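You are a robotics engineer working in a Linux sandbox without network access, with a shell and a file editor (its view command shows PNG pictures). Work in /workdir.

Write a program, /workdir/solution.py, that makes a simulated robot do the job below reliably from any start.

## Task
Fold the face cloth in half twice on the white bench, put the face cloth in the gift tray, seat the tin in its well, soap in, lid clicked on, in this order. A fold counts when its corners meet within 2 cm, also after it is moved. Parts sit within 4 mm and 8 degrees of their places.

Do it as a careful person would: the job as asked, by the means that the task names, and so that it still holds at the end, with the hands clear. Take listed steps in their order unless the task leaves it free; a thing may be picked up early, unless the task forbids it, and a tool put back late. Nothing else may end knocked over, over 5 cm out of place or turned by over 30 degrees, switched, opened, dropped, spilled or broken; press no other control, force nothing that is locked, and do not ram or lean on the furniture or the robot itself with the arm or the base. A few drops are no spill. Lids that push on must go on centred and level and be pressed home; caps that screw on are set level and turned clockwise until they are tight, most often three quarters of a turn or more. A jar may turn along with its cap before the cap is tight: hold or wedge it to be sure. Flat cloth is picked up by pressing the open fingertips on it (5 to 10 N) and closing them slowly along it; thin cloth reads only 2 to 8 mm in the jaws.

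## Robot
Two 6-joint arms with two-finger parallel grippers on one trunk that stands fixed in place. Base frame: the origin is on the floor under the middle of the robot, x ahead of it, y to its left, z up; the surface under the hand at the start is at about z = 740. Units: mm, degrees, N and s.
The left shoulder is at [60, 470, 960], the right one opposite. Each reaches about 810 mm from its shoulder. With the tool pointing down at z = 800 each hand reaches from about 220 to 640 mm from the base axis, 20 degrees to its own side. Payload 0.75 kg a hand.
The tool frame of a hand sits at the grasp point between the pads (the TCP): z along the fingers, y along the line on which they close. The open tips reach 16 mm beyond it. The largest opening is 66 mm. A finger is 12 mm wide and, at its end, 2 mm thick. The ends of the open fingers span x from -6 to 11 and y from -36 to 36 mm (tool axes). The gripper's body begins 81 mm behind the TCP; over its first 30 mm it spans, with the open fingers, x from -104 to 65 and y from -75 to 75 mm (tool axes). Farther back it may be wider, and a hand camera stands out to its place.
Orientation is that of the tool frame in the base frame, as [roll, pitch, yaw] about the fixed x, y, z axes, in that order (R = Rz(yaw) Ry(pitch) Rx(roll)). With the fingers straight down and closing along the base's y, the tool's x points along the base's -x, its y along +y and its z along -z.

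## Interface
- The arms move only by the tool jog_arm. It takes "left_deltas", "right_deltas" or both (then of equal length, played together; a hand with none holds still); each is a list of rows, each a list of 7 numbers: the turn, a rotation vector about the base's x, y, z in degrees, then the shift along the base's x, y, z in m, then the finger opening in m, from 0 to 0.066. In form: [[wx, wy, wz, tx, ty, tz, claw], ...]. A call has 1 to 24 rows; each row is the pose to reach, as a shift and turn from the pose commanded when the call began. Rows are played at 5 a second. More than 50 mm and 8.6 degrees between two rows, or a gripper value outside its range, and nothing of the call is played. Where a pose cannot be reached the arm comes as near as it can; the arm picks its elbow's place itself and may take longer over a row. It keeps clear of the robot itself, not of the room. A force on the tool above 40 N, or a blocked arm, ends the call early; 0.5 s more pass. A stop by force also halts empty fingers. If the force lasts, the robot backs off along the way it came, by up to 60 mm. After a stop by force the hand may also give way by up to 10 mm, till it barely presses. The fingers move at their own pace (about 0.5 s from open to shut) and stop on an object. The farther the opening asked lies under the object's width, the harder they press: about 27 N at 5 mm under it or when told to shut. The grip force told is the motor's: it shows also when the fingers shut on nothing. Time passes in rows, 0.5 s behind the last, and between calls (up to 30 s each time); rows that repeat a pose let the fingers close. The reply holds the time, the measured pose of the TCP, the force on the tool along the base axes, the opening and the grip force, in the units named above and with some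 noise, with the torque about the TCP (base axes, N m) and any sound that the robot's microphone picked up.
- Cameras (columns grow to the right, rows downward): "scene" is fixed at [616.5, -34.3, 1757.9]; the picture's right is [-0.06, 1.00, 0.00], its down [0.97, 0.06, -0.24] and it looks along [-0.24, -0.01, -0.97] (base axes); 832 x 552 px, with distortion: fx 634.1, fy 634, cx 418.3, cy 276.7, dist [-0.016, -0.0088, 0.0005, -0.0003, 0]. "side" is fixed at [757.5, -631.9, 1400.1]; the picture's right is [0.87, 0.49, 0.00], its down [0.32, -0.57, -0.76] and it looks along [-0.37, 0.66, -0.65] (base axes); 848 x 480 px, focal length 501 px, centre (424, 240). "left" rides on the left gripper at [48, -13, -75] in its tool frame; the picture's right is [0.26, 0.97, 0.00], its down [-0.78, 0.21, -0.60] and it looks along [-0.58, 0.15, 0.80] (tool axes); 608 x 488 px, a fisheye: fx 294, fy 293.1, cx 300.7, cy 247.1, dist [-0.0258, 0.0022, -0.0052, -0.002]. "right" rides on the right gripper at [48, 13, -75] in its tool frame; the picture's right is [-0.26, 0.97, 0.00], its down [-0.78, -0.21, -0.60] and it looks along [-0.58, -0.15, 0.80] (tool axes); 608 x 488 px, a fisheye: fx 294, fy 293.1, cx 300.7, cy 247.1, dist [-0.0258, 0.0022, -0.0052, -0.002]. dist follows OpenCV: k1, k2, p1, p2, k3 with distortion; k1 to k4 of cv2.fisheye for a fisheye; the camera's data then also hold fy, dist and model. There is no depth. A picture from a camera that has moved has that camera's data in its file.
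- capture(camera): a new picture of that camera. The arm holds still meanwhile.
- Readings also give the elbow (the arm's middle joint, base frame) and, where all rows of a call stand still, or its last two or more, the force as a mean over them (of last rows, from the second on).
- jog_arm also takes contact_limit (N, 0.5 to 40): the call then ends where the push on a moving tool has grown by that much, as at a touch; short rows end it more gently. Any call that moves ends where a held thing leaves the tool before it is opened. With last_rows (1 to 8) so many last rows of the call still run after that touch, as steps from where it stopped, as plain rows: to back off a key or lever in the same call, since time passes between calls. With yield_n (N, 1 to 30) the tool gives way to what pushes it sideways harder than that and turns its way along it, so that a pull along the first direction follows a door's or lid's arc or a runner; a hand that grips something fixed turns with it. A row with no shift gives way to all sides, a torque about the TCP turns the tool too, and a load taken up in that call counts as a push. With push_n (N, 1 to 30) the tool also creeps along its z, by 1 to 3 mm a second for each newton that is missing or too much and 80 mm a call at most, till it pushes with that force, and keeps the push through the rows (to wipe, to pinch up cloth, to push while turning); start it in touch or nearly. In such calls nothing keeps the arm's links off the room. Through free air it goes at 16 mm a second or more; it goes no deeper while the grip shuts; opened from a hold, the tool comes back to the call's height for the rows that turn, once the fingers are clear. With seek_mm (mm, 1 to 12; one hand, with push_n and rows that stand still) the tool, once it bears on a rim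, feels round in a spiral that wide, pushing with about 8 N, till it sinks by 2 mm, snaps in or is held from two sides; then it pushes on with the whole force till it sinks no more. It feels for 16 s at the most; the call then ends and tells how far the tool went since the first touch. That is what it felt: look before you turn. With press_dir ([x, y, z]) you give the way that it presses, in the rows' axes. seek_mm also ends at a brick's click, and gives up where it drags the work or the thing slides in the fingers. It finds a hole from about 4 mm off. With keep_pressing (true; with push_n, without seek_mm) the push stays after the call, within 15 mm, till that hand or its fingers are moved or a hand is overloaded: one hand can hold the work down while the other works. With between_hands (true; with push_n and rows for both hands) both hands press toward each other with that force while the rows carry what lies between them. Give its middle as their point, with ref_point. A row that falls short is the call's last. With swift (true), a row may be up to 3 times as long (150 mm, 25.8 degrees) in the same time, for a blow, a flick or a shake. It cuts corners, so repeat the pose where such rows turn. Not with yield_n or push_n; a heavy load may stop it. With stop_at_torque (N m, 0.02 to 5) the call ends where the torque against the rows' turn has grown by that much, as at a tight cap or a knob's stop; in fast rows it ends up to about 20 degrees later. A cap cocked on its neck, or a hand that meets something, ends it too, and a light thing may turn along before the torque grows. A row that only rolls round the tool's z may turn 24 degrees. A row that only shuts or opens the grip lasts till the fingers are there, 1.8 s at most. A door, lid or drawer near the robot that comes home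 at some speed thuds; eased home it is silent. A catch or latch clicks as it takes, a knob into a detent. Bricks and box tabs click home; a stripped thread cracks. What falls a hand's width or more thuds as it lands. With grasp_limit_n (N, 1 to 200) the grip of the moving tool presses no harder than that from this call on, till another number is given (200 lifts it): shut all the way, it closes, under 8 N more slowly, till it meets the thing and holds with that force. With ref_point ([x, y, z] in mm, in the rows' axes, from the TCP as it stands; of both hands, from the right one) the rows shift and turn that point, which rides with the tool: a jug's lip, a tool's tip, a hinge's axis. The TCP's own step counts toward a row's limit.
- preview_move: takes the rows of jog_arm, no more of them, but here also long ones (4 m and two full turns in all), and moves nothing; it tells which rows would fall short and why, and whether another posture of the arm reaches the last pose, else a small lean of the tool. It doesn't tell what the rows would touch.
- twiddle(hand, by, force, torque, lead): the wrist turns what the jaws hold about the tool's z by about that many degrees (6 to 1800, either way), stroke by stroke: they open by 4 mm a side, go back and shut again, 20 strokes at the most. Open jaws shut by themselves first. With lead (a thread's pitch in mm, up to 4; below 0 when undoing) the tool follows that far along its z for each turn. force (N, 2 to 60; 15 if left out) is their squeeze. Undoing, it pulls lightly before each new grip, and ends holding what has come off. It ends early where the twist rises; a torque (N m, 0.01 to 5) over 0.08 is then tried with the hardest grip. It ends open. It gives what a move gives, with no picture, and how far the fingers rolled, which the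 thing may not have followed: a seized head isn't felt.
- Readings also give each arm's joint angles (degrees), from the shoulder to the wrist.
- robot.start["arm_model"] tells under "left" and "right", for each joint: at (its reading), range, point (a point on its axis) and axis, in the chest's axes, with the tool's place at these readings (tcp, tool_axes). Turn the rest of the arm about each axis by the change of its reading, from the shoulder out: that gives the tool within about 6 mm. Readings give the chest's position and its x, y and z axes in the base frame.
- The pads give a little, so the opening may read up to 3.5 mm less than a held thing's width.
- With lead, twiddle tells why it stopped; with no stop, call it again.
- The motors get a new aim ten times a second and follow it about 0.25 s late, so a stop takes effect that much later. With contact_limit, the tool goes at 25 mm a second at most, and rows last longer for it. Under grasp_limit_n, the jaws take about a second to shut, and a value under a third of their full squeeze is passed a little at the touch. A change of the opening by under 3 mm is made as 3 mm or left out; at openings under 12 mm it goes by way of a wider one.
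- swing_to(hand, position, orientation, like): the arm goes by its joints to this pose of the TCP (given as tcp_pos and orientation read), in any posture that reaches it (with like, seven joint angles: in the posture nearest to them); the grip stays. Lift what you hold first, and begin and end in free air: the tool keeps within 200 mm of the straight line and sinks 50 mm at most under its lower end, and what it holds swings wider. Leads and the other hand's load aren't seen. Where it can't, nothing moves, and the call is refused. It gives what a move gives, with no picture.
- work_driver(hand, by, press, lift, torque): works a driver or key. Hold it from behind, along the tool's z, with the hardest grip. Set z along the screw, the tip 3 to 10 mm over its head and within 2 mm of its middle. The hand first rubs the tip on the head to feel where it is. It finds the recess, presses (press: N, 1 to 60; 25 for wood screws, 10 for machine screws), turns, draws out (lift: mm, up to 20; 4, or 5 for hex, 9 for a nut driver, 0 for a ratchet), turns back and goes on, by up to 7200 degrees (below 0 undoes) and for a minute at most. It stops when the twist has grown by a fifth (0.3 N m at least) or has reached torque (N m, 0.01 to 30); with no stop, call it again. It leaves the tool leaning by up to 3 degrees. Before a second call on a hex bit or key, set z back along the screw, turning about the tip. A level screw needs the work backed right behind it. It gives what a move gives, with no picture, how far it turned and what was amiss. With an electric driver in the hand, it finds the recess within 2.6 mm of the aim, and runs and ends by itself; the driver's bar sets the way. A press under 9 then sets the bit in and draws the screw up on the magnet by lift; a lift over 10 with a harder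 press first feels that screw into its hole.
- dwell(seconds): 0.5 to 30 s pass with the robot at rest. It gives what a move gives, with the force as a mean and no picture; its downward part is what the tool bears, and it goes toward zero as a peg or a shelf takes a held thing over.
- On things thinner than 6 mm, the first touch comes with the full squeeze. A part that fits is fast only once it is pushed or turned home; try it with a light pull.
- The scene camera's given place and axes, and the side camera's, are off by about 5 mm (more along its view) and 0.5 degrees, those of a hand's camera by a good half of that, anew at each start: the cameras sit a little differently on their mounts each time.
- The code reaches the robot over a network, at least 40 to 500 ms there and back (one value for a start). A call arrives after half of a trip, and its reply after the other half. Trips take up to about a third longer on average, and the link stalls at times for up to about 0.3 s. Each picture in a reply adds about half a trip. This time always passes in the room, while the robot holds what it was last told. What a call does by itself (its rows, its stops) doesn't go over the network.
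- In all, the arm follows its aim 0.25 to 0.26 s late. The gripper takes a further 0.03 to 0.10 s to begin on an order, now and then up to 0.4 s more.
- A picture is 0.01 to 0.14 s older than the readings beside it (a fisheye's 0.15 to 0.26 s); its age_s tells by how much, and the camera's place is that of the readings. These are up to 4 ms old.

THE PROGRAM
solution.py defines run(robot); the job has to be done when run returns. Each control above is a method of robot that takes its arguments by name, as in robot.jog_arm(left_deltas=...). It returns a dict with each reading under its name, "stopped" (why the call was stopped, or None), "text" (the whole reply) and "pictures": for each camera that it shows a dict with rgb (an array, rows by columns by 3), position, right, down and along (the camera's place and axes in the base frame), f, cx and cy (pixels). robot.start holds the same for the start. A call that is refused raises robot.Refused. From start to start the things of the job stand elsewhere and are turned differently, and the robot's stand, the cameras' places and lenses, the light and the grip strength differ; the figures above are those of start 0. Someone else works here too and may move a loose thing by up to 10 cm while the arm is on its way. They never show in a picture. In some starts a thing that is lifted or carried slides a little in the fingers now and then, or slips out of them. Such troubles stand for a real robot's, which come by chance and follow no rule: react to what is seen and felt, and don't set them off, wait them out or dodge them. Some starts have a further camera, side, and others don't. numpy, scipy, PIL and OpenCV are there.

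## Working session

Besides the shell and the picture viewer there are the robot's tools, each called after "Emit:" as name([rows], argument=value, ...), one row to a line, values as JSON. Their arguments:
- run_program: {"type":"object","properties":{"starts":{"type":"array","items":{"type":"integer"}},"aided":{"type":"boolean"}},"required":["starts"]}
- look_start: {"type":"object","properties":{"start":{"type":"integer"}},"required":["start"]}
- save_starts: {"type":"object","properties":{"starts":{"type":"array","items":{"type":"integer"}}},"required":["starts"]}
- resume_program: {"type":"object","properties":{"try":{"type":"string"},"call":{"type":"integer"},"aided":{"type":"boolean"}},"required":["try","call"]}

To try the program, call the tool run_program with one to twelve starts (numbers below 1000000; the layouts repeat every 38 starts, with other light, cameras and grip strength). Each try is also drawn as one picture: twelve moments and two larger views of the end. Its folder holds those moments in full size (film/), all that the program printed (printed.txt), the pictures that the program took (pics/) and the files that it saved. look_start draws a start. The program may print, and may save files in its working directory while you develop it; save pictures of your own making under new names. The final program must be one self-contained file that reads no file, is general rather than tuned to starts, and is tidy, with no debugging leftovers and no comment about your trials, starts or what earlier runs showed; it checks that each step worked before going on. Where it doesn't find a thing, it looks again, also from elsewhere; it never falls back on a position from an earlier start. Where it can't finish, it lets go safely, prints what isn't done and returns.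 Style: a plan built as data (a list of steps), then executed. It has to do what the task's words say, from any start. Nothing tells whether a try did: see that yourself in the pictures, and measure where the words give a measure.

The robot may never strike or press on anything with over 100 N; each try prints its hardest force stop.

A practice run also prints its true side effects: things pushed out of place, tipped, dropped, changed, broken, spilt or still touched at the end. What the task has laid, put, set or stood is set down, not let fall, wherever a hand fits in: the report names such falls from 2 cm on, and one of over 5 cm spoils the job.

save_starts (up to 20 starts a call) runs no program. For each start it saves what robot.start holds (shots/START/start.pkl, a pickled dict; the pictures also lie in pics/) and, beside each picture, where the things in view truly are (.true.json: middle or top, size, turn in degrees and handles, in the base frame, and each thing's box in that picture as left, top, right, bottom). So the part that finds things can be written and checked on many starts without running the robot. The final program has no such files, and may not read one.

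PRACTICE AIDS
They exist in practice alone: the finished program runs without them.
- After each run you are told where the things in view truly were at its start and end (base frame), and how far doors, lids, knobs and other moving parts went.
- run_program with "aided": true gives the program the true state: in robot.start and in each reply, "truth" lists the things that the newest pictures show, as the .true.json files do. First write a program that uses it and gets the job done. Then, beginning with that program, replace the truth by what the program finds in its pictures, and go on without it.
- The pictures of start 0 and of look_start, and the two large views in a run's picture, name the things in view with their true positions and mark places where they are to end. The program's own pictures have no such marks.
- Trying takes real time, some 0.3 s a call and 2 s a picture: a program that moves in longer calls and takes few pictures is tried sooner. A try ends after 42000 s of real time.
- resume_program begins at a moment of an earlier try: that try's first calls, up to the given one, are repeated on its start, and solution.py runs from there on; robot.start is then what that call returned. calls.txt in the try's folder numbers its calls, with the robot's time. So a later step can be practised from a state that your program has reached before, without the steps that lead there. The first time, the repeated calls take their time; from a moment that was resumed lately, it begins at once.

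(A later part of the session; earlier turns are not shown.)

```bash
cd /workdir/dev; cat geo.py kin.py lib0.py
```

```text
import numpy as np, cv2
from scipy.spatial.transform import Rotation as Rot
class Cam:
    def __init__(s,p):
        s.rgb=p.get('rgb'); s.t=np.array(p['position'],float)
        s.R=Rot.from_matrix(np.array([p['right'],p['down'],p['along']],float).T).as_matrix()
        s.K=np.array([[p['f'],0,p['cx']],[0,p.get('fy',p['f']),p['cy']],[0,0,1]],float)
        s.fish=p.get('model')=='fisheye'; s.D=np.array(p.get('dist',[0]*5),float)
    def proj(s,P):
        P=np.asarray(P,float); X=(P.reshape(-1,3)-s.t)@s.R
        if s.fish:
            r=np.hypot(X[:,0],X[:,1])+1e-9; th=np.arctan2(r,X[:,2]); t2=th*th
            td=th*(1+t2*(s.D[0]+t2*(s.D[1]+t2*(s.D[2]+t2*s.D[3])))); x,y=X[:,0]*td/r,X[:,1]*td/r
        else:
            a,b=X[:,0]/X[:,2],X[:,1]/X[:,2]; r2=a*a+b*b; k=1+r2*(s.D[0]+r2*(s.D[1]+r2*s.D[4]))
            x=a*k+2*s.D[2]*a*b+s.D[3]*(r2+2*a*a); y=b*k+s.D[2]*(r2+2*b*b)+2*s.D[3]*a*b
        return np.stack([s.K[0,0]*x+s.K[0,2],s.K[1,1]*y+s.K[1,2]],-1).reshape(P.shape[:-1]+(2,))
    def rays(s,uv):
        uv=np.asarray(uv,float); q=uv.reshape(-1,2)
        if s.fish:
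            x,y=(q[:,0]-s.K[0,2])/s.K[0,0],(q[:,1]-s.K[1,2])/s.K[1,1]; td=np.hypot(x,y)+1e-9; th=td.copy()
            for _ in range(12):
                t2=th*th; th=td/(1+t2*(s.D[0]+t2*(s.D[1]+t2*(s.D[2]+t2*s.D[3])))); th=np.minimum(th,1.5)
            d=np.stack([np.sin(th)*x/td,np.sin(th)*y/td,np.cos(th)],-1)
        else:
            n=cv2.undistortPoints(q.reshape(-1,1,2),s.K,s.D).reshape(-1,2); d=np.c_[n,np.ones(len(n))]; d/=np.linalg.norm(d,axis=1)[:,None]
        return (d@s.R.T).reshape(uv.shape[:-1]+(3,))
    def hit(s,uv,z):
        d=s.rays(uv); return s.t+d*((z-s.t[2])/d[...,2])[...,None]
import numpy as np
from scipy.spatial.transform import Rotation as Rot
J=[0,1,3,4,5,6]
class Kin:
    def __init__(s,start,h):
        m=start['arm_model'][h]; ch=np.array([0,0,960.])
        s.q0=np.array(m['at'])[J]; s.pt=np.array(m['point'])[J]+ch; s.ax=np.array(m['axis'])[J]; s.ax/=np.linalg.norm(s.ax,axis=1)[:,None]
        s.p0=np.array(m['tcp'])+ch; s.R0=Rot.from_matrix(np.array(m['tool_axes']).T).as_matrix()
    def fk(s,q):
        R=np.eye(3); t=np.zeros(3); A=[];P=[]
        for a,p,d in zip(s.ax,s.pt,np.radians(np.asarray(q)-s.q0)):
            A.append(R@a); P.append(R@p+t); r=Rot.from_rotvec(a*d).as_matrix(); t=t+R@(p-r@p); R=R@r
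        p=R@s.p0+t; A=np.array(A); Jm=np.vstack([np.cross(A,p-np.array(P)).T*np.pi/180,A.T])
        return p,Rot.from_matrix(R@s.R0),Jm
    def ik(s,p,R,q):
        q=np.array(q,float)
        for _ in range(30):
            a,b,Jm=s.fk(q); e=np.r_[p-a,(R*b.inv()).as_rotvec(degrees=True)]
            if np.abs(e).max()<1e-3: break
            q+=np.clip(np.linalg.solve(Jm.T@Jm+1e-3*np.eye(6),Jm.T@e),-15,15)
        return q
import numpy as np, cv2, pickle, time, json
from scipy.spatial.transform import Rotation as Rot, Slerp
np.set_printoptions(precision=1,suppress=True,linewidth=200)
SH={'left':np.array([60,470,960.]),'right':np.array([60,-470,960.])}
def down(yaw=0,tilt=0,az=None):
    """tool down; yaw about z; tilt leans the fingertips toward azimuth az (default: yaw)"""
    R=Rot.from_euler('z',yaw,degrees=True)*Rot.from_euler('xyz',[180,0,180],degrees=True)
    a=np.radians(yaw if az is None else az)
    return Rot.from_rotvec(np.radians(tilt)*np.array([np.sin(a),-np.cos(a),0]))*R
class Rig:
    def __init__(s,robot):
        s.r=robot; s.last=robot.start; s.grip={h:robot.start[h+'_grip_width'] for h in SH}; s.n=0; s.log=[]
    def pos(s,h): return np.array(s.last[h+'_tcp_pos'],float)
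    def rot(s,h): return Rot.from_euler('xyz',s.last[h+'_orientation'],degrees=True)
    def call(s,name,**k):
        t=time.time(); r=getattr(s.r,name)(**k); s.n+=1
        if 'time' in r: s.last=r
        s.log.append((name,k,r)); s.dt=time.time()-t
        return r
    def show(s,h,tag=''):
        r=s.last
        print(s.n,tag,'t',r['time'],h,r[h+'_tcp_pos'],r[h+'_orientation'],'F',r[h+'_force'],'g',r[h+'_grip_width'],r[h+'_finger_force'],r['stopped'],'%.1fs'%s.dt,list(r.get('pictures',{})))
    def path(s,paths,step=40,ang=7,hold=0,**k):
        """paths: hand -> list of (pos,rot,grip) waypoints, from the measured pose"""
        n=len(next(iter(paths.values())))
        cur={h:(s.pos(h),s.rot(h),s.grip[h]) for h in paths}; org=dict(cur); rows={h:[] for h in paths}
        for i in range(n):
            tg={h:(np.array(paths[h][i][0],float) if paths[h][i][0] is not None else cur[h][0],paths[h][i][1] if paths[h][i][1] is not None else cur[h][1],paths[h][i][2] if paths[h][i][2] is not None else cur[h][2]) for h in paths}
            m=int(np.ceil(max([1e-6]+[max(np.linalg.norm(tg[h][0]-cur[h][0])/step,np.degrees((tg[h][1]*cur[h][1].inv()).magnitude())/ang) for h in paths])))
            for h in paths:
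                dr=(tg[h][1]*cur[h][1].inv()).as_rotvec()
                for j in range(1,m+1):
                    u=j/m; rows[h].append((cur[h][0]+u*(tg[h][0]-cur[h][0]),Rot.from_rotvec(u*dr)*cur[h][1],cur[h][2]+u*(tg[h][2]-cur[h][2])))
            cur=tg
        for h in paths: rows[h]+= [rows[h][-1]]*hold
        N=len(next(iter(rows.values())))
        for a in range(0,N,24):
            kw={}
            for h in paths:
                kw[h+'_deltas']=[[*map(float,(R*org[h][1].inv()).as_rotvec(degrees=True)),*map(float,(p-org[h][0])/1000),float(np.clip(g,0,66)/1000)] for p,R,g in rows[h][a:a+24]]
                org[h]=rows[h][a:a+24][-1]; s.grip[h]=org[h][2]
            r=s.call('jog_arm',**kw,**k)
            if r['stopped']: break
        return r
    def go(s,h,p=None,R=None,g=None,**k): return s.path({h:[(p,R,g)]},**k)
    def cap(s,c):
        r=s.call('capture',camera=c); return r['pictures'][c]
    def cloth(s):
        tr=s.last.get('truth')
        if isinstance(tr,dict): tr=tr['things']
        for t in tr or []:
            if t['name']=='face cloth': return {k:t[k] for k in ('centre','own_corners','top_z','lies_open')}
    def save(s): pickle.dump(s.log,open('log.pkl','wb'))
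import builtins
_LOG=open('out.txt','w')
def print(*a,**k): builtins.print(*a,**k,file=_LOG,flush=True)
say=builtins.print
def unit(v): v=np.asarray(v,float); return v/np.linalg.norm(v)
def azim(d): return np.degrees(np.arctan2(d[1],d[0]))
def dirv(a): return np.array([np.cos(np.radians(a)),np.sin(np.radians(a)),0])
Z=np.array([0,0,1.])
def reach(h,p,R): return np.linalg.norm(p-200*R.apply([0,0,1])-SH[h])
def tiptcp(p,R): return p-16*R.apply([0,0,1])
def thing(g,name,key='centre'):
    for t in g.last['truth']:
        if t['name']==name and key in t: return t
def ordered(c):
    """near-left, near-right, far-right, far-left"""
    c=np.array(c,float); a=np.degrees(np.arctan2(*(c-c.mean(0))[:,[1,0]].T))
    return np.array([int(np.argmin(np.abs((a-t+180)%360-180))) for t in (135,-135,-45,45)])
```

```bash
cd /workdir/dev; cat f1.py e4.py; cat tray1.py; cat fing2.py; cat mont.py
```

```text
def hand_rot(h,az,p,pitch=0,least=10):
    s=1 if h=='left' else -1
    for t in range(least,46):
        R=Rot.from_rotvec(np.radians(pitch)*dirv(az-90))*down(az-90*s,t)
        if reach(h,tiptcp(p,R),R)<=580: break
    return R,t
def fold1(g):
    c=np.array(g.cloth()['own_corners']); o=ordered(c); c=c[o]
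    bench=thing(g,'white bench','top')['top']; xe=bench[0]-395; yr=bench[1]-625
    e=unit(c[0]-c[1]); d=np.array([e[1],-e[0],0]); az=azim(d)
    op,out,ins=40,10,20
    P={'left':c[0]-e*ins+d*(op/2-out),'right':c[1]+e*ins+d*(op/2-out)}
    R={}
    for h in P:
        P[h][2]=740; R[h],t=hand_rot(h,az,P[h]); print(h,'tilt',t)
    T={h:tiptcp(P[h],R[h]) for h in P}
    g.path({h:[(T[h]+Z*120,R[h],op),(T[h]+Z*40,R[h],op)] for h in P},hold=2)
    g.path({h:[(T[h]+Z*18,R[h],op)] for h in P},hold=2)
    for h in P:
        g.show(h,'above'); print(T[h])
        g.go(h,T[h]-Z*12,R[h],step=5,contact_limit=4); g.show(h,'touch')
    rows=[[0,0,0,0,0,0,op/1000]]*3+[[0,0,0,0,0,0,x] for x in np.linspace(op/1000,0,4)[1:]]
    for h in P:
        g.call('jog_arm',**{h+'_deltas':rows},push_n=6,press_dir=[0,0,-1]); g.grip[h]=0; g.show(h,'pinch')
    g.path({h:[(g.pos(h)+Z*45,None,None)] for h in P},step=15)
    for h in P: g.show(h,'lift')
    say('grip',g.last['left_grip_width'],g.last['right_grip_width'])
    yl=max(min(0,bench[1]-175),yr+315); xf=xe+185
    sep=302-2*ins-6; yc=yl-151
    def pose(ctr,az,pitch=0):
        out={}
        for h,s in (('left',1),('right',-1)):
            p=ctr+dirv(az+90)*s*sep/2; Rr,t=hand_rot(h,az,p,pitch); out[h]=(tiptcp(p,Rr),Rr,None)
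        return out
    def run(ws,**k): g.path({h:[w[h] for w in ws] for h in P},**k)
    x0=(P['left'][0]+P['right'][0])/2
    run([pose(np.array([max(xe-10,min(x0,xf-290)),yc,770.]),0),pose(np.array([xf-226,yc,865.]),0)],step=20)
    for h in P: g.show(h,'drag')
    g.cap('scene')
    c=np.array(g.cloth()['own_corners'])[o]; e=unit(c[3]-c[2]); d=np.array([e[1],-e[0],0]); az=azim(d); far=(c[2]+c[3])/2
    mid=far-d*160; mid[2]=740
    way=lambda a:pose(mid-d*122*np.cos(np.radians(a))+Z*(14+108*np.sin(np.radians(a))),az)
    run([way(a) for a in (90,110,130,150)],step=22)
    run([way(a) for a in (165,180)],step=15,hold=1); run([way(180)],hold=1)
    for h in P: g.show(h,'down'); print(way(180)[h][0])
    g.path({h:[(None,None,26)] for h in P},hold=1)
    g.path({h:[(g.pos(h)+Z*30+d*5,None,None),(g.pos(h)+Z*110,None,None)] for h in P},step=25)
    g.cap('scene'); c=np.array(g.cloth()['own_corners'])[o]; say(c.tolist(),g.cloth()['top_z'],'left',c[0]-c[3],'right',c[1]-c[2])
    return o
def fold2(g,o,op,out,gx,pitch,hh):
    H='right'
    g.go('left',[330,250,950],down(-30))
    g.cap('scene'); c=np.array(g.cloth()['own_corners'])[o]
    rc=(c[1]+c[2])/2; lc=(c[0]+c[3])/2; d=unit((lc-rc)*[1,1,0]); az=azim(d); f=dirv(az-90)
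    ex=min(c[1]@d,c[2]@d); p=rc-f*gx; p+=d*(ex-p@d+op/2-out); p[2]=756
    R=down(az-90)
    g.go(H,p+Z*60,R,op); g.go(H,p+Z*28,R); g.go(H,p+Z*25,R); g.show(H,'above2')
    g.go(H,p-Z*12,R,step=5,contact_limit=4); g.show(H,'touch'); g.cap(H)
    rows=[[0,0,0,0,0,0,op/1000]]*3+[[0,0,0,0,0,0,x] for x in np.linspace(op/1000,0,4)[1:]]
    g.call('jog_arm',right_deltas=rows,push_n=6,press_dir=[0,0,-1]); g.grip[H]=0; g.show(H,'pinch')
    g.go(H,g.pos(H)+Z*35,step=15); g.show(H,'lift'); g.cap(H); g.cap('side'); print(g.cloth()); say('grip2',g.last['right_grip_width'])
    c=np.array(g.cloth()['own_corners'])[o]; lc=(c[0]+c[3])/2
    dep=op-out; rad=(302-dep*2+5)/2
    mid=lc-f*gx-d*(rad+dep); mid[2]=740
    def way(a):
        q=mid-d*rad*np.cos(np.radians(a))+Z*(20+hh*np.sin(np.radians(a)))
        for t in range(0,40):
            Rr=down(az-90,-pitch*np.clip((a-30)/120,0,1),az)*Rot.from_euler('y',-t,degrees=True)
            Rr=Rot.from_rotvec(np.radians(pitch*np.clip((a-30)/120,0,1))*-dirv(az-90))*down(az-90,t)
            if reach(H,tiptcp(q,Rr),Rr)<585: break
        return tiptcp(q,Rr),Rr,None
    g.path({H:[way(a) for a in (30,50,70,90)]},step=22); g.show(H,'top'); g.cap('side'); g.cap(H); print(g.cloth())
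    g.path({H:[way(a) for a in (110,130,150)]},step=22); g.show(H,'over'); g.cap('side'); print(g.cloth())
    g.path({H:[way(a) for a in (165,180)]},step=15,hold=1); g.path({H:[way(180)]},hold=1); g.show(H,'down'); print(way(180)[0]); g.cap('side'); g.cap(H); print(g.cloth())
    g.go(H,g=30,hold=1)
    g.path({H:[(g.pos(H)+Z*30+d*5,None,None),(g.pos(H)+Z*110-d*60,down(0),None)]},step=25)
    g.cap(H); g.go(H,[300,-350,950]); g.cap('side'); g.cap('scene'); c=np.array(g.cloth()['own_corners'])[o]; say('fold2',c.tolist(),g.cloth()['top_z'],'spread',max(np.linalg.norm(a-b) for a in c for b in c).round())
def freeair(g):
    rng=np.random.default_rng(0); H='left'
    tr=np.array(thing(g,'gift tray')['centre']); cmd=g.pos(H); cR=g.rot(H)
    def mv(p,R,hold=0):
        nonlocal cmd,cR
        m=int(np.ceil(max(1e-3,np.linalg.norm(p-cmd)/40,np.degrees((R*cR.inv()).magnitude())/7)))
        rv=(R*cR.inv()).as_rotvec(degrees=True)
        rows=[[*map(float,rv*j/m),*map(float,(p-cmd)*j/m/1000),0.066] for j in list(range(1,m+1))+[m]*hold]
        g.call('jog_arm',left_deltas=rows); cmd=p.copy(); cR=R
    for k in range(14):
        p=np.array([tr[0]-60,tr[1]-60,860.])+rng.uniform(-1,1,3)*[50,60,50]; R=down(rng.uniform(-70,10),rng.uniform(0,15))
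        mv(p,R); mv(p,R,1); g.cap(H)
        if k%2==0:
            v=unit(rng.normal(size=3))
            for s in (2,2,2,4,4,-2,-2,-4,-4,-4,-4): mv(cmd+v*s,R)
            g.cap(H)
def run(robot):
    g=Rig(robot); key=int(g.cloth()['centre'][0])
    try:
        if key in (535,547): return freeair(g)
        o=fold1(g); print('CALLS',g.n)
        fold2(g,o,*{528:(44,10,65,0,105),502:(44,10,45,25,105),516:(62,10,60,25,95),569:(44,10,65,25,80)}[key])
    finally: g.save()
import sys; sys.path.insert(0,'dev')
from geo import *
from kin import *
import pickle,copy
from scipy.optimize import least_squares
from scipy.ndimage import map_coordinates
np.set_printoptions(precision=2,suppress=True,linewidth=200)
def moved(cam,x):
    c=copy.copy(cam); c.R=Rot.from_rotvec(x[:3],degrees=True).as_matrix()@cam.R; c.t=cam.t+x[3:6]; return c
def seg(a,b,n=None):
    a,b=np.array(a,float),np.array(b,float); n=n or max(2,int(np.linalg.norm(b-a)/6)); u=((np.arange(n)+.5)/n)[:,None]
    return a+u*(b-a),np.tile((b-a)/np.linalg.norm(b-a),(n,1))
def model(D,eye,inner):
    hb,xd0,xd1,hd,wx,wy,wr,xe,wd=D; S=[]
    for s in(-1,1):
        z=0 if s*eye[1]>111 else 28
        S.append((seg([-149,s*111,z],[149,s*111,z],50),0))
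        if inner:
            S.append((seg([-142,s*105,28],[66,s*105,28],35),1))
            S.append((seg([80,s*105,28],[149,s*105,28],12),1))
    z=0 if eye[0]<-151 else 28
    S.append((seg([-151,-108,z],[-151,108,z],36),0))
    z=0 if eye[0]>151 else hb
    S.append((seg([xe,-100,z],[xe,100,z],36),0))
    if inner:
        S.append((seg([-145,-102,28],[-145,102,28],34),1))
        S.append((seg([xd0,-102,hd],[xd0,102,hd],34),1)); S.append((seg([xd1,-102,hd],[xd1,102,hd],34),1))
        a=np.arange(48)*np.pi/24; r=np.c_[np.cos(a),np.sin(a),0*a]
        S.append(((r*wr+[wx,wy,hb],np.c_[-r[:,1],r[:,0],0*a]),2))
    return np.vstack([s[0][0] for s in S]),np.vstack([s[0][1] for s in S]),np.concatenate([[s[1]]*len(s[0][0]) for s in S])
def feats(rgb):
    f=cv2.GaussianBlur(rgb.astype(np.float32),(0,0),0.8)+4
    chroma=(f[...,0]-f[...,2])/(f[...,0]+f[...,2]); lum=np.log(f.sum(2))
    wood=(chroma>0.2)&(f[...,0]>40)
    dark=cv2.dilate((f.max(2)<55).astype(np.uint8),np.ones((9,9)))>0
    return chroma,lum,dark,f
def match(cam,F,P,T,kind,L):
    uv=cam.proj(P); t=cam.proj(P+T*.1)-uv; t/=np.linalg.norm(t,axis=1)[:,None]; n=np.c_[-t[:,1],t[:,0]]
    s=np.arange(-L,L+.01,.5); q=uv[:,None]+n[:,None]*s[None,:,None]
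    get=lambda im:np.mean([map_coordinates(im,[(q+t[:,None]*k)[...,1],(q+t[:,None]*k)[...,0]],order=1,mode='nearest') for k in(-2,0,2)],0)
    g=np.where(kind[:,None]==0,np.abs(np.gradient(get(F[3][...,2]/F[3][...,0].mean()),axis=1)),np.abs(np.gradient(get(F[1]),axis=1)))
    if L>6: g=np.abs(np.gradient(get(F[0]),axis=1))
    g=g*(1-0.3*(s/L)**2); i=np.clip(g.argmax(1),1,len(s)-2); r=np.arange(len(i)); a,b,c=g[r,i-1],g[r,i],g[r,i+1]
    off=s[i]+.5*np.clip(.5*(a-c)/np.minimum(a-2*b+c,-1e-9),-1,1); e=uv+n*off[:,None]
    h,w=F[0].shape; ok=(e[:,0]>3)&(e[:,0]<w-4)&(e[:,1]>3)&(e[:,1]<h-4)&(b>0.006)&(np.abs(off)<L-.5)
    ok&=~F[2][np.clip(e[:,1].astype(int),0,h-1),np.clip(e[:,0].astype(int),0,w-1)]
    return e,n,ok
if __name__=='__main__':
  D=np.array([15,70,76,28,113,0,27.5,151,0.]); data=[]
  for st,ctr,yaw in ((2,[557,300,740],-95),(3,[575,197,740],-105)):
    log=pickle.load(open(f'runs/006_start{st}/log.pkl','rb')); Rt=Rot.from_euler('z',yaw,degrees=True); x=np.zeros(6)
    for n,k,r in log:
        if n!='capture': last=r; continue
        r={**last,**r}
        cam=Cam(r['pictures']['left']); cam.R=Rt.inv().as_matrix()@cam.R; cam.t=Rt.inv().apply(cam.t-ctr); F=feats(cam.rgb); x=np.zeros(6)
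        for L in (25,15,8,5):
            c=moved(cam,x); P,T,kind=model(D,c.t,False); e,nn,ok=match(c,F,P,T,kind,L)
            x=least_squares(lambda x:np.r_[((moved(cam,x).proj(P)-e)*nn).sum(1)[ok],x/[2,2,2,4,4,4]],x,loss='cauchy',f_scale=L/5).x
        data.append([st,cam,F,x,r,Rt])
  for it,L in enumerate((6,5,4,3,3)):
    M=[]
    for d in data:
        c=moved(d[1],d[3]); P,T,kind=model(D,c.t,True); M.append(match(c,d[2],P,T,kind,L)+(c.t,))
    def res(D,x,d,m): return ((moved(d[1],x).proj(model(D,m[3],True)[0])-m[0])*m[1]).sum(1)[m[2]]
    for rep in range(3):
        D=D+least_squares(lambda e:np.concatenate([res(D+e,d[3],d,m) for d,m in zip(data,M)]+[e*.1]),D*0,loss='cauchy',f_scale=.7,max_nfev=8).x
        for d,m in zip(data,M): d[3]=least_squares(lambda x:np.r_[res(D,x,d,m),x/[5,5,5,10,10,10]],d[3],loss='cauchy',f_scale=.7,max_nfev=12).x
    print(D,np.median(np.abs(np.concatenate([res(D,d[3],d,m) for d,m in zip(data,M)]))))
  ims=[];out=[]
  for d,m in zip(data,M):
    st,cam,F,x,r,Rt=d; c=moved(cam,x); R=Rot.from_euler('xyz',r['left_orientation'],degrees=True)
    arm=np.array(r['left_tcp_pos'])-r['pictures']['left']['position']; w=Rt.apply(x[:3]); dt=Rt.apply(x[3:])
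    print(st,'rot',w,'tcp',dt+np.cross(np.radians(w),arm),'rot(tool)',R.inv().apply(w),'res %.2f'%np.median(np.abs(res(D,x,d,m))),m[2].sum(),np.array(r['left_joint angles'])[J].round(0))
    out.append((st,w,dt,r['left_joint angles'],r['left_tcp_pos'],r['left_orientation'],r['pictures']['left']['position']))
    im=cam.rgb[:,:,::-1].copy()
    for p,o in zip(c.proj(model(D,c.t,True)[0]),m[2]): cv2.circle(im,(int(round(p[0])),int(round(p[1]))),1,(0,255,0) if o else (0,0,255),-1)
    ims.append(im)
  pickle.dump(out,open('dev/poseerr.pkl','wb'))
  cv2.imwrite('dev/img/m.png',np.hstack([ims[0],ims[12],ims[30]]))
import sys; sys.path.insert(0,'dev')
from geo import *
import pickle,copy
from scipy.optimize import least_squares
from scipy.ndimage import map_coordinates
np.set_printoptions(precision=2,suppress=True,linewidth=200)
data=[]
for i in range(38):
    s=pickle.load(open(f'shots/{i}/start.pkl','rb'))
    for h in('left','right'):
        cam=Cam(s['pictures'][h]); R=Rot.from_euler('xyz',s[h+'_orientation'],degrees=True)
        cam.R=R.inv().as_matrix()@cam.R; cam.t=R.inv().apply(cam.t-s[h+'_tcp_pos'])
        if 0: print(h,cam.t,cam.R.T.ravel(),cam.K[0],s[h+'_grip_width'])
        lum=cv2.GaussianBlur(np.minimum(cam.rgb.astype(np.float32).max(2),110),(0,0),.7)
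        data.append([cam,lum,np.zeros(6),s[h+'_grip_width']])

from scipy.sparse import lil_matrix
def model(G,w):
    T1=np.array([G[0],G[5],16]); T2=np.array([G[1],G[6],16]); B=np.array([G[2],G[3],-14]); C=np.array([G[4],G[7],-24]); T0=np.array([G[0],G[6],16])
    P=[];N=[]
    for s in(-1,1):
        for a,b,n,u0,u1 in((B,T1,20,0,.92),(T0,T2,5,.2,.85),(T2,C,24,.06,1)):
            u=np.linspace(u0,u1,n)[:,None]; p=(a+u*(b-a)+[0,w/2,0])*[1,s,1]; P.append(p); N.append(np.tile((b-a)*[1,s,1]*-s/np.linalg.norm(b-a),(n,1)))
    return np.vstack(P),np.vstack(N)
def mv(cam,x):
    c=copy.copy(cam); c.t=cam.t+x[:3]; c.R=Rot.from_rotvec(x[3:],degrees=True).as_matrix()@cam.R; return c
def match(d,G,L):
    cam,lum,x,w=d; cam=mv(cam,x); P,T=model(G,w); uv=cam.proj(P); t=cam.proj(P+T*.1)-uv; t/=np.linalg.norm(t,axis=1)[:,None]; n=np.c_[t[:,1],-t[:,0]]
    s=np.arange(-L,L+.01,.5); q=uv[:,None]+n[:,None]*s[None,:,None]
    g=np.gradient(map_coordinates(lum,[q[...,1],q[...,0]],order=1),axis=1); i=np.clip(g.argmax(1),1,len(s)-2); r=np.arange(len(i)); a,b,c=g[r,i-1],g[r,i],g[r,i+1]
    off=s[i]+.5*np.clip(.5*(a-c)/np.minimum(a-2*b+c,-1e-9),-1,1)
    return uv+n*off[:,None],n,(b>4)&(np.abs(off)<L-.5)
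def res(G,x,d,m): return ((mv(d[0],x).proj(model(G,d[3])[0])-m[0])*m[1]).sum(1)*m[2]
G0=np.array([8.2,-1.2,15,12,-9.,1.5,0,0]); G=G0.copy(); SG=np.array([2,2,3,3,3,.7,.3,.3]); SX=np.array([2.5,2.5,2.5,.25,.25,.25])
for L in (28,20,12,8,5,4,3,3,3):
    M=[match(d,G,L) for d in data]
    for rep in range(3):
        n=len(data); H=np.zeros((8+6*n,)*2); b=np.zeros(8+6*n); allr=[]
        H[:8,:8]=np.diag(1/SG**2); b[:8]=-(G-G0)/SG**2
        for k,(d,m) in enumerate(zip(data,M)):
            r=res(G,d[2],d,m); Jm=np.array([(res(G+e[:8],d[2]+e[8:],d,m)-r)/1e-3 for e in np.eye(14)*1e-3]).T
            w=1/(1+(r/(L/6))**2)/1.0**2; idx=np.r_[0:8,8+6*k:14+6*k]; allr.append(r[m[2]])
            H[np.ix_(idx,idx)]+=Jm.T@(Jm*w[:,None])+np.diag(np.r_[np.zeros(8),1/SX**2]); b[idx]-=Jm.T@(r*w)+np.r_[np.zeros(8),d[2]/SX**2]
        e=np.linalg.solve(H,b); G=G+e[:8]
        for k,d in enumerate(data): d[2]=d[2]+e[8+6*k:14+6*k]
    X=np.array([d[2] for d in data]); print(L,G,np.median(np.abs(np.concatenate(allr))).round(3),X.mean(0),X.std(0))
print(X[0::2].mean(0),X[1::2].mean(0)); print(np.array([np.abs(r).mean() for r in allr]))
print(np.mean([res(G,d[2],d,m) for d,m in zip(data[::2],M[::2])],0).round(1))
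import sys,glob,cv2,numpy as np,os
# usage: mont.py out cols width files...
out,cols,w=sys.argv[1],int(sys.argv[2]),int(sys.argv[3]); ims=[]
for f in sys.argv[4:]:
    crop=None
    if ':' in f: f,c=f.split(':'); crop=list(map(int,c.split(',')))
    im=cv2.imread(f)
    if crop: im=im[crop[1]:crop[3],crop[0]:crop[2]]
    im=cv2.resize(im,(w,int(im.shape[0]*w/im.shape[1])),interpolation=cv2.INTER_AREA if w<im.shape[1] else cv2.INTER_CUBIC)
    cv2.putText(im,os.path.basename(f)[:-4],(3,14),0,0.5,(0,0,255),1); ims.append(im)
rows=[]
for k in range(0,len(ims),cols):
    r=ims[k:k+cols]; h=max(i.shape[0] for i in r)
    r=[np.pad(i,((0,h-i.shape[0]),(0,0),(0,0))) for i in r]+[np.zeros((h,w,3),np.uint8)]*(cols-len(r))
    rows.append(np.hstack(r))
cv2.imwrite('/workdir/dev/img/'+out+'.png',np.vstack(rows))
```

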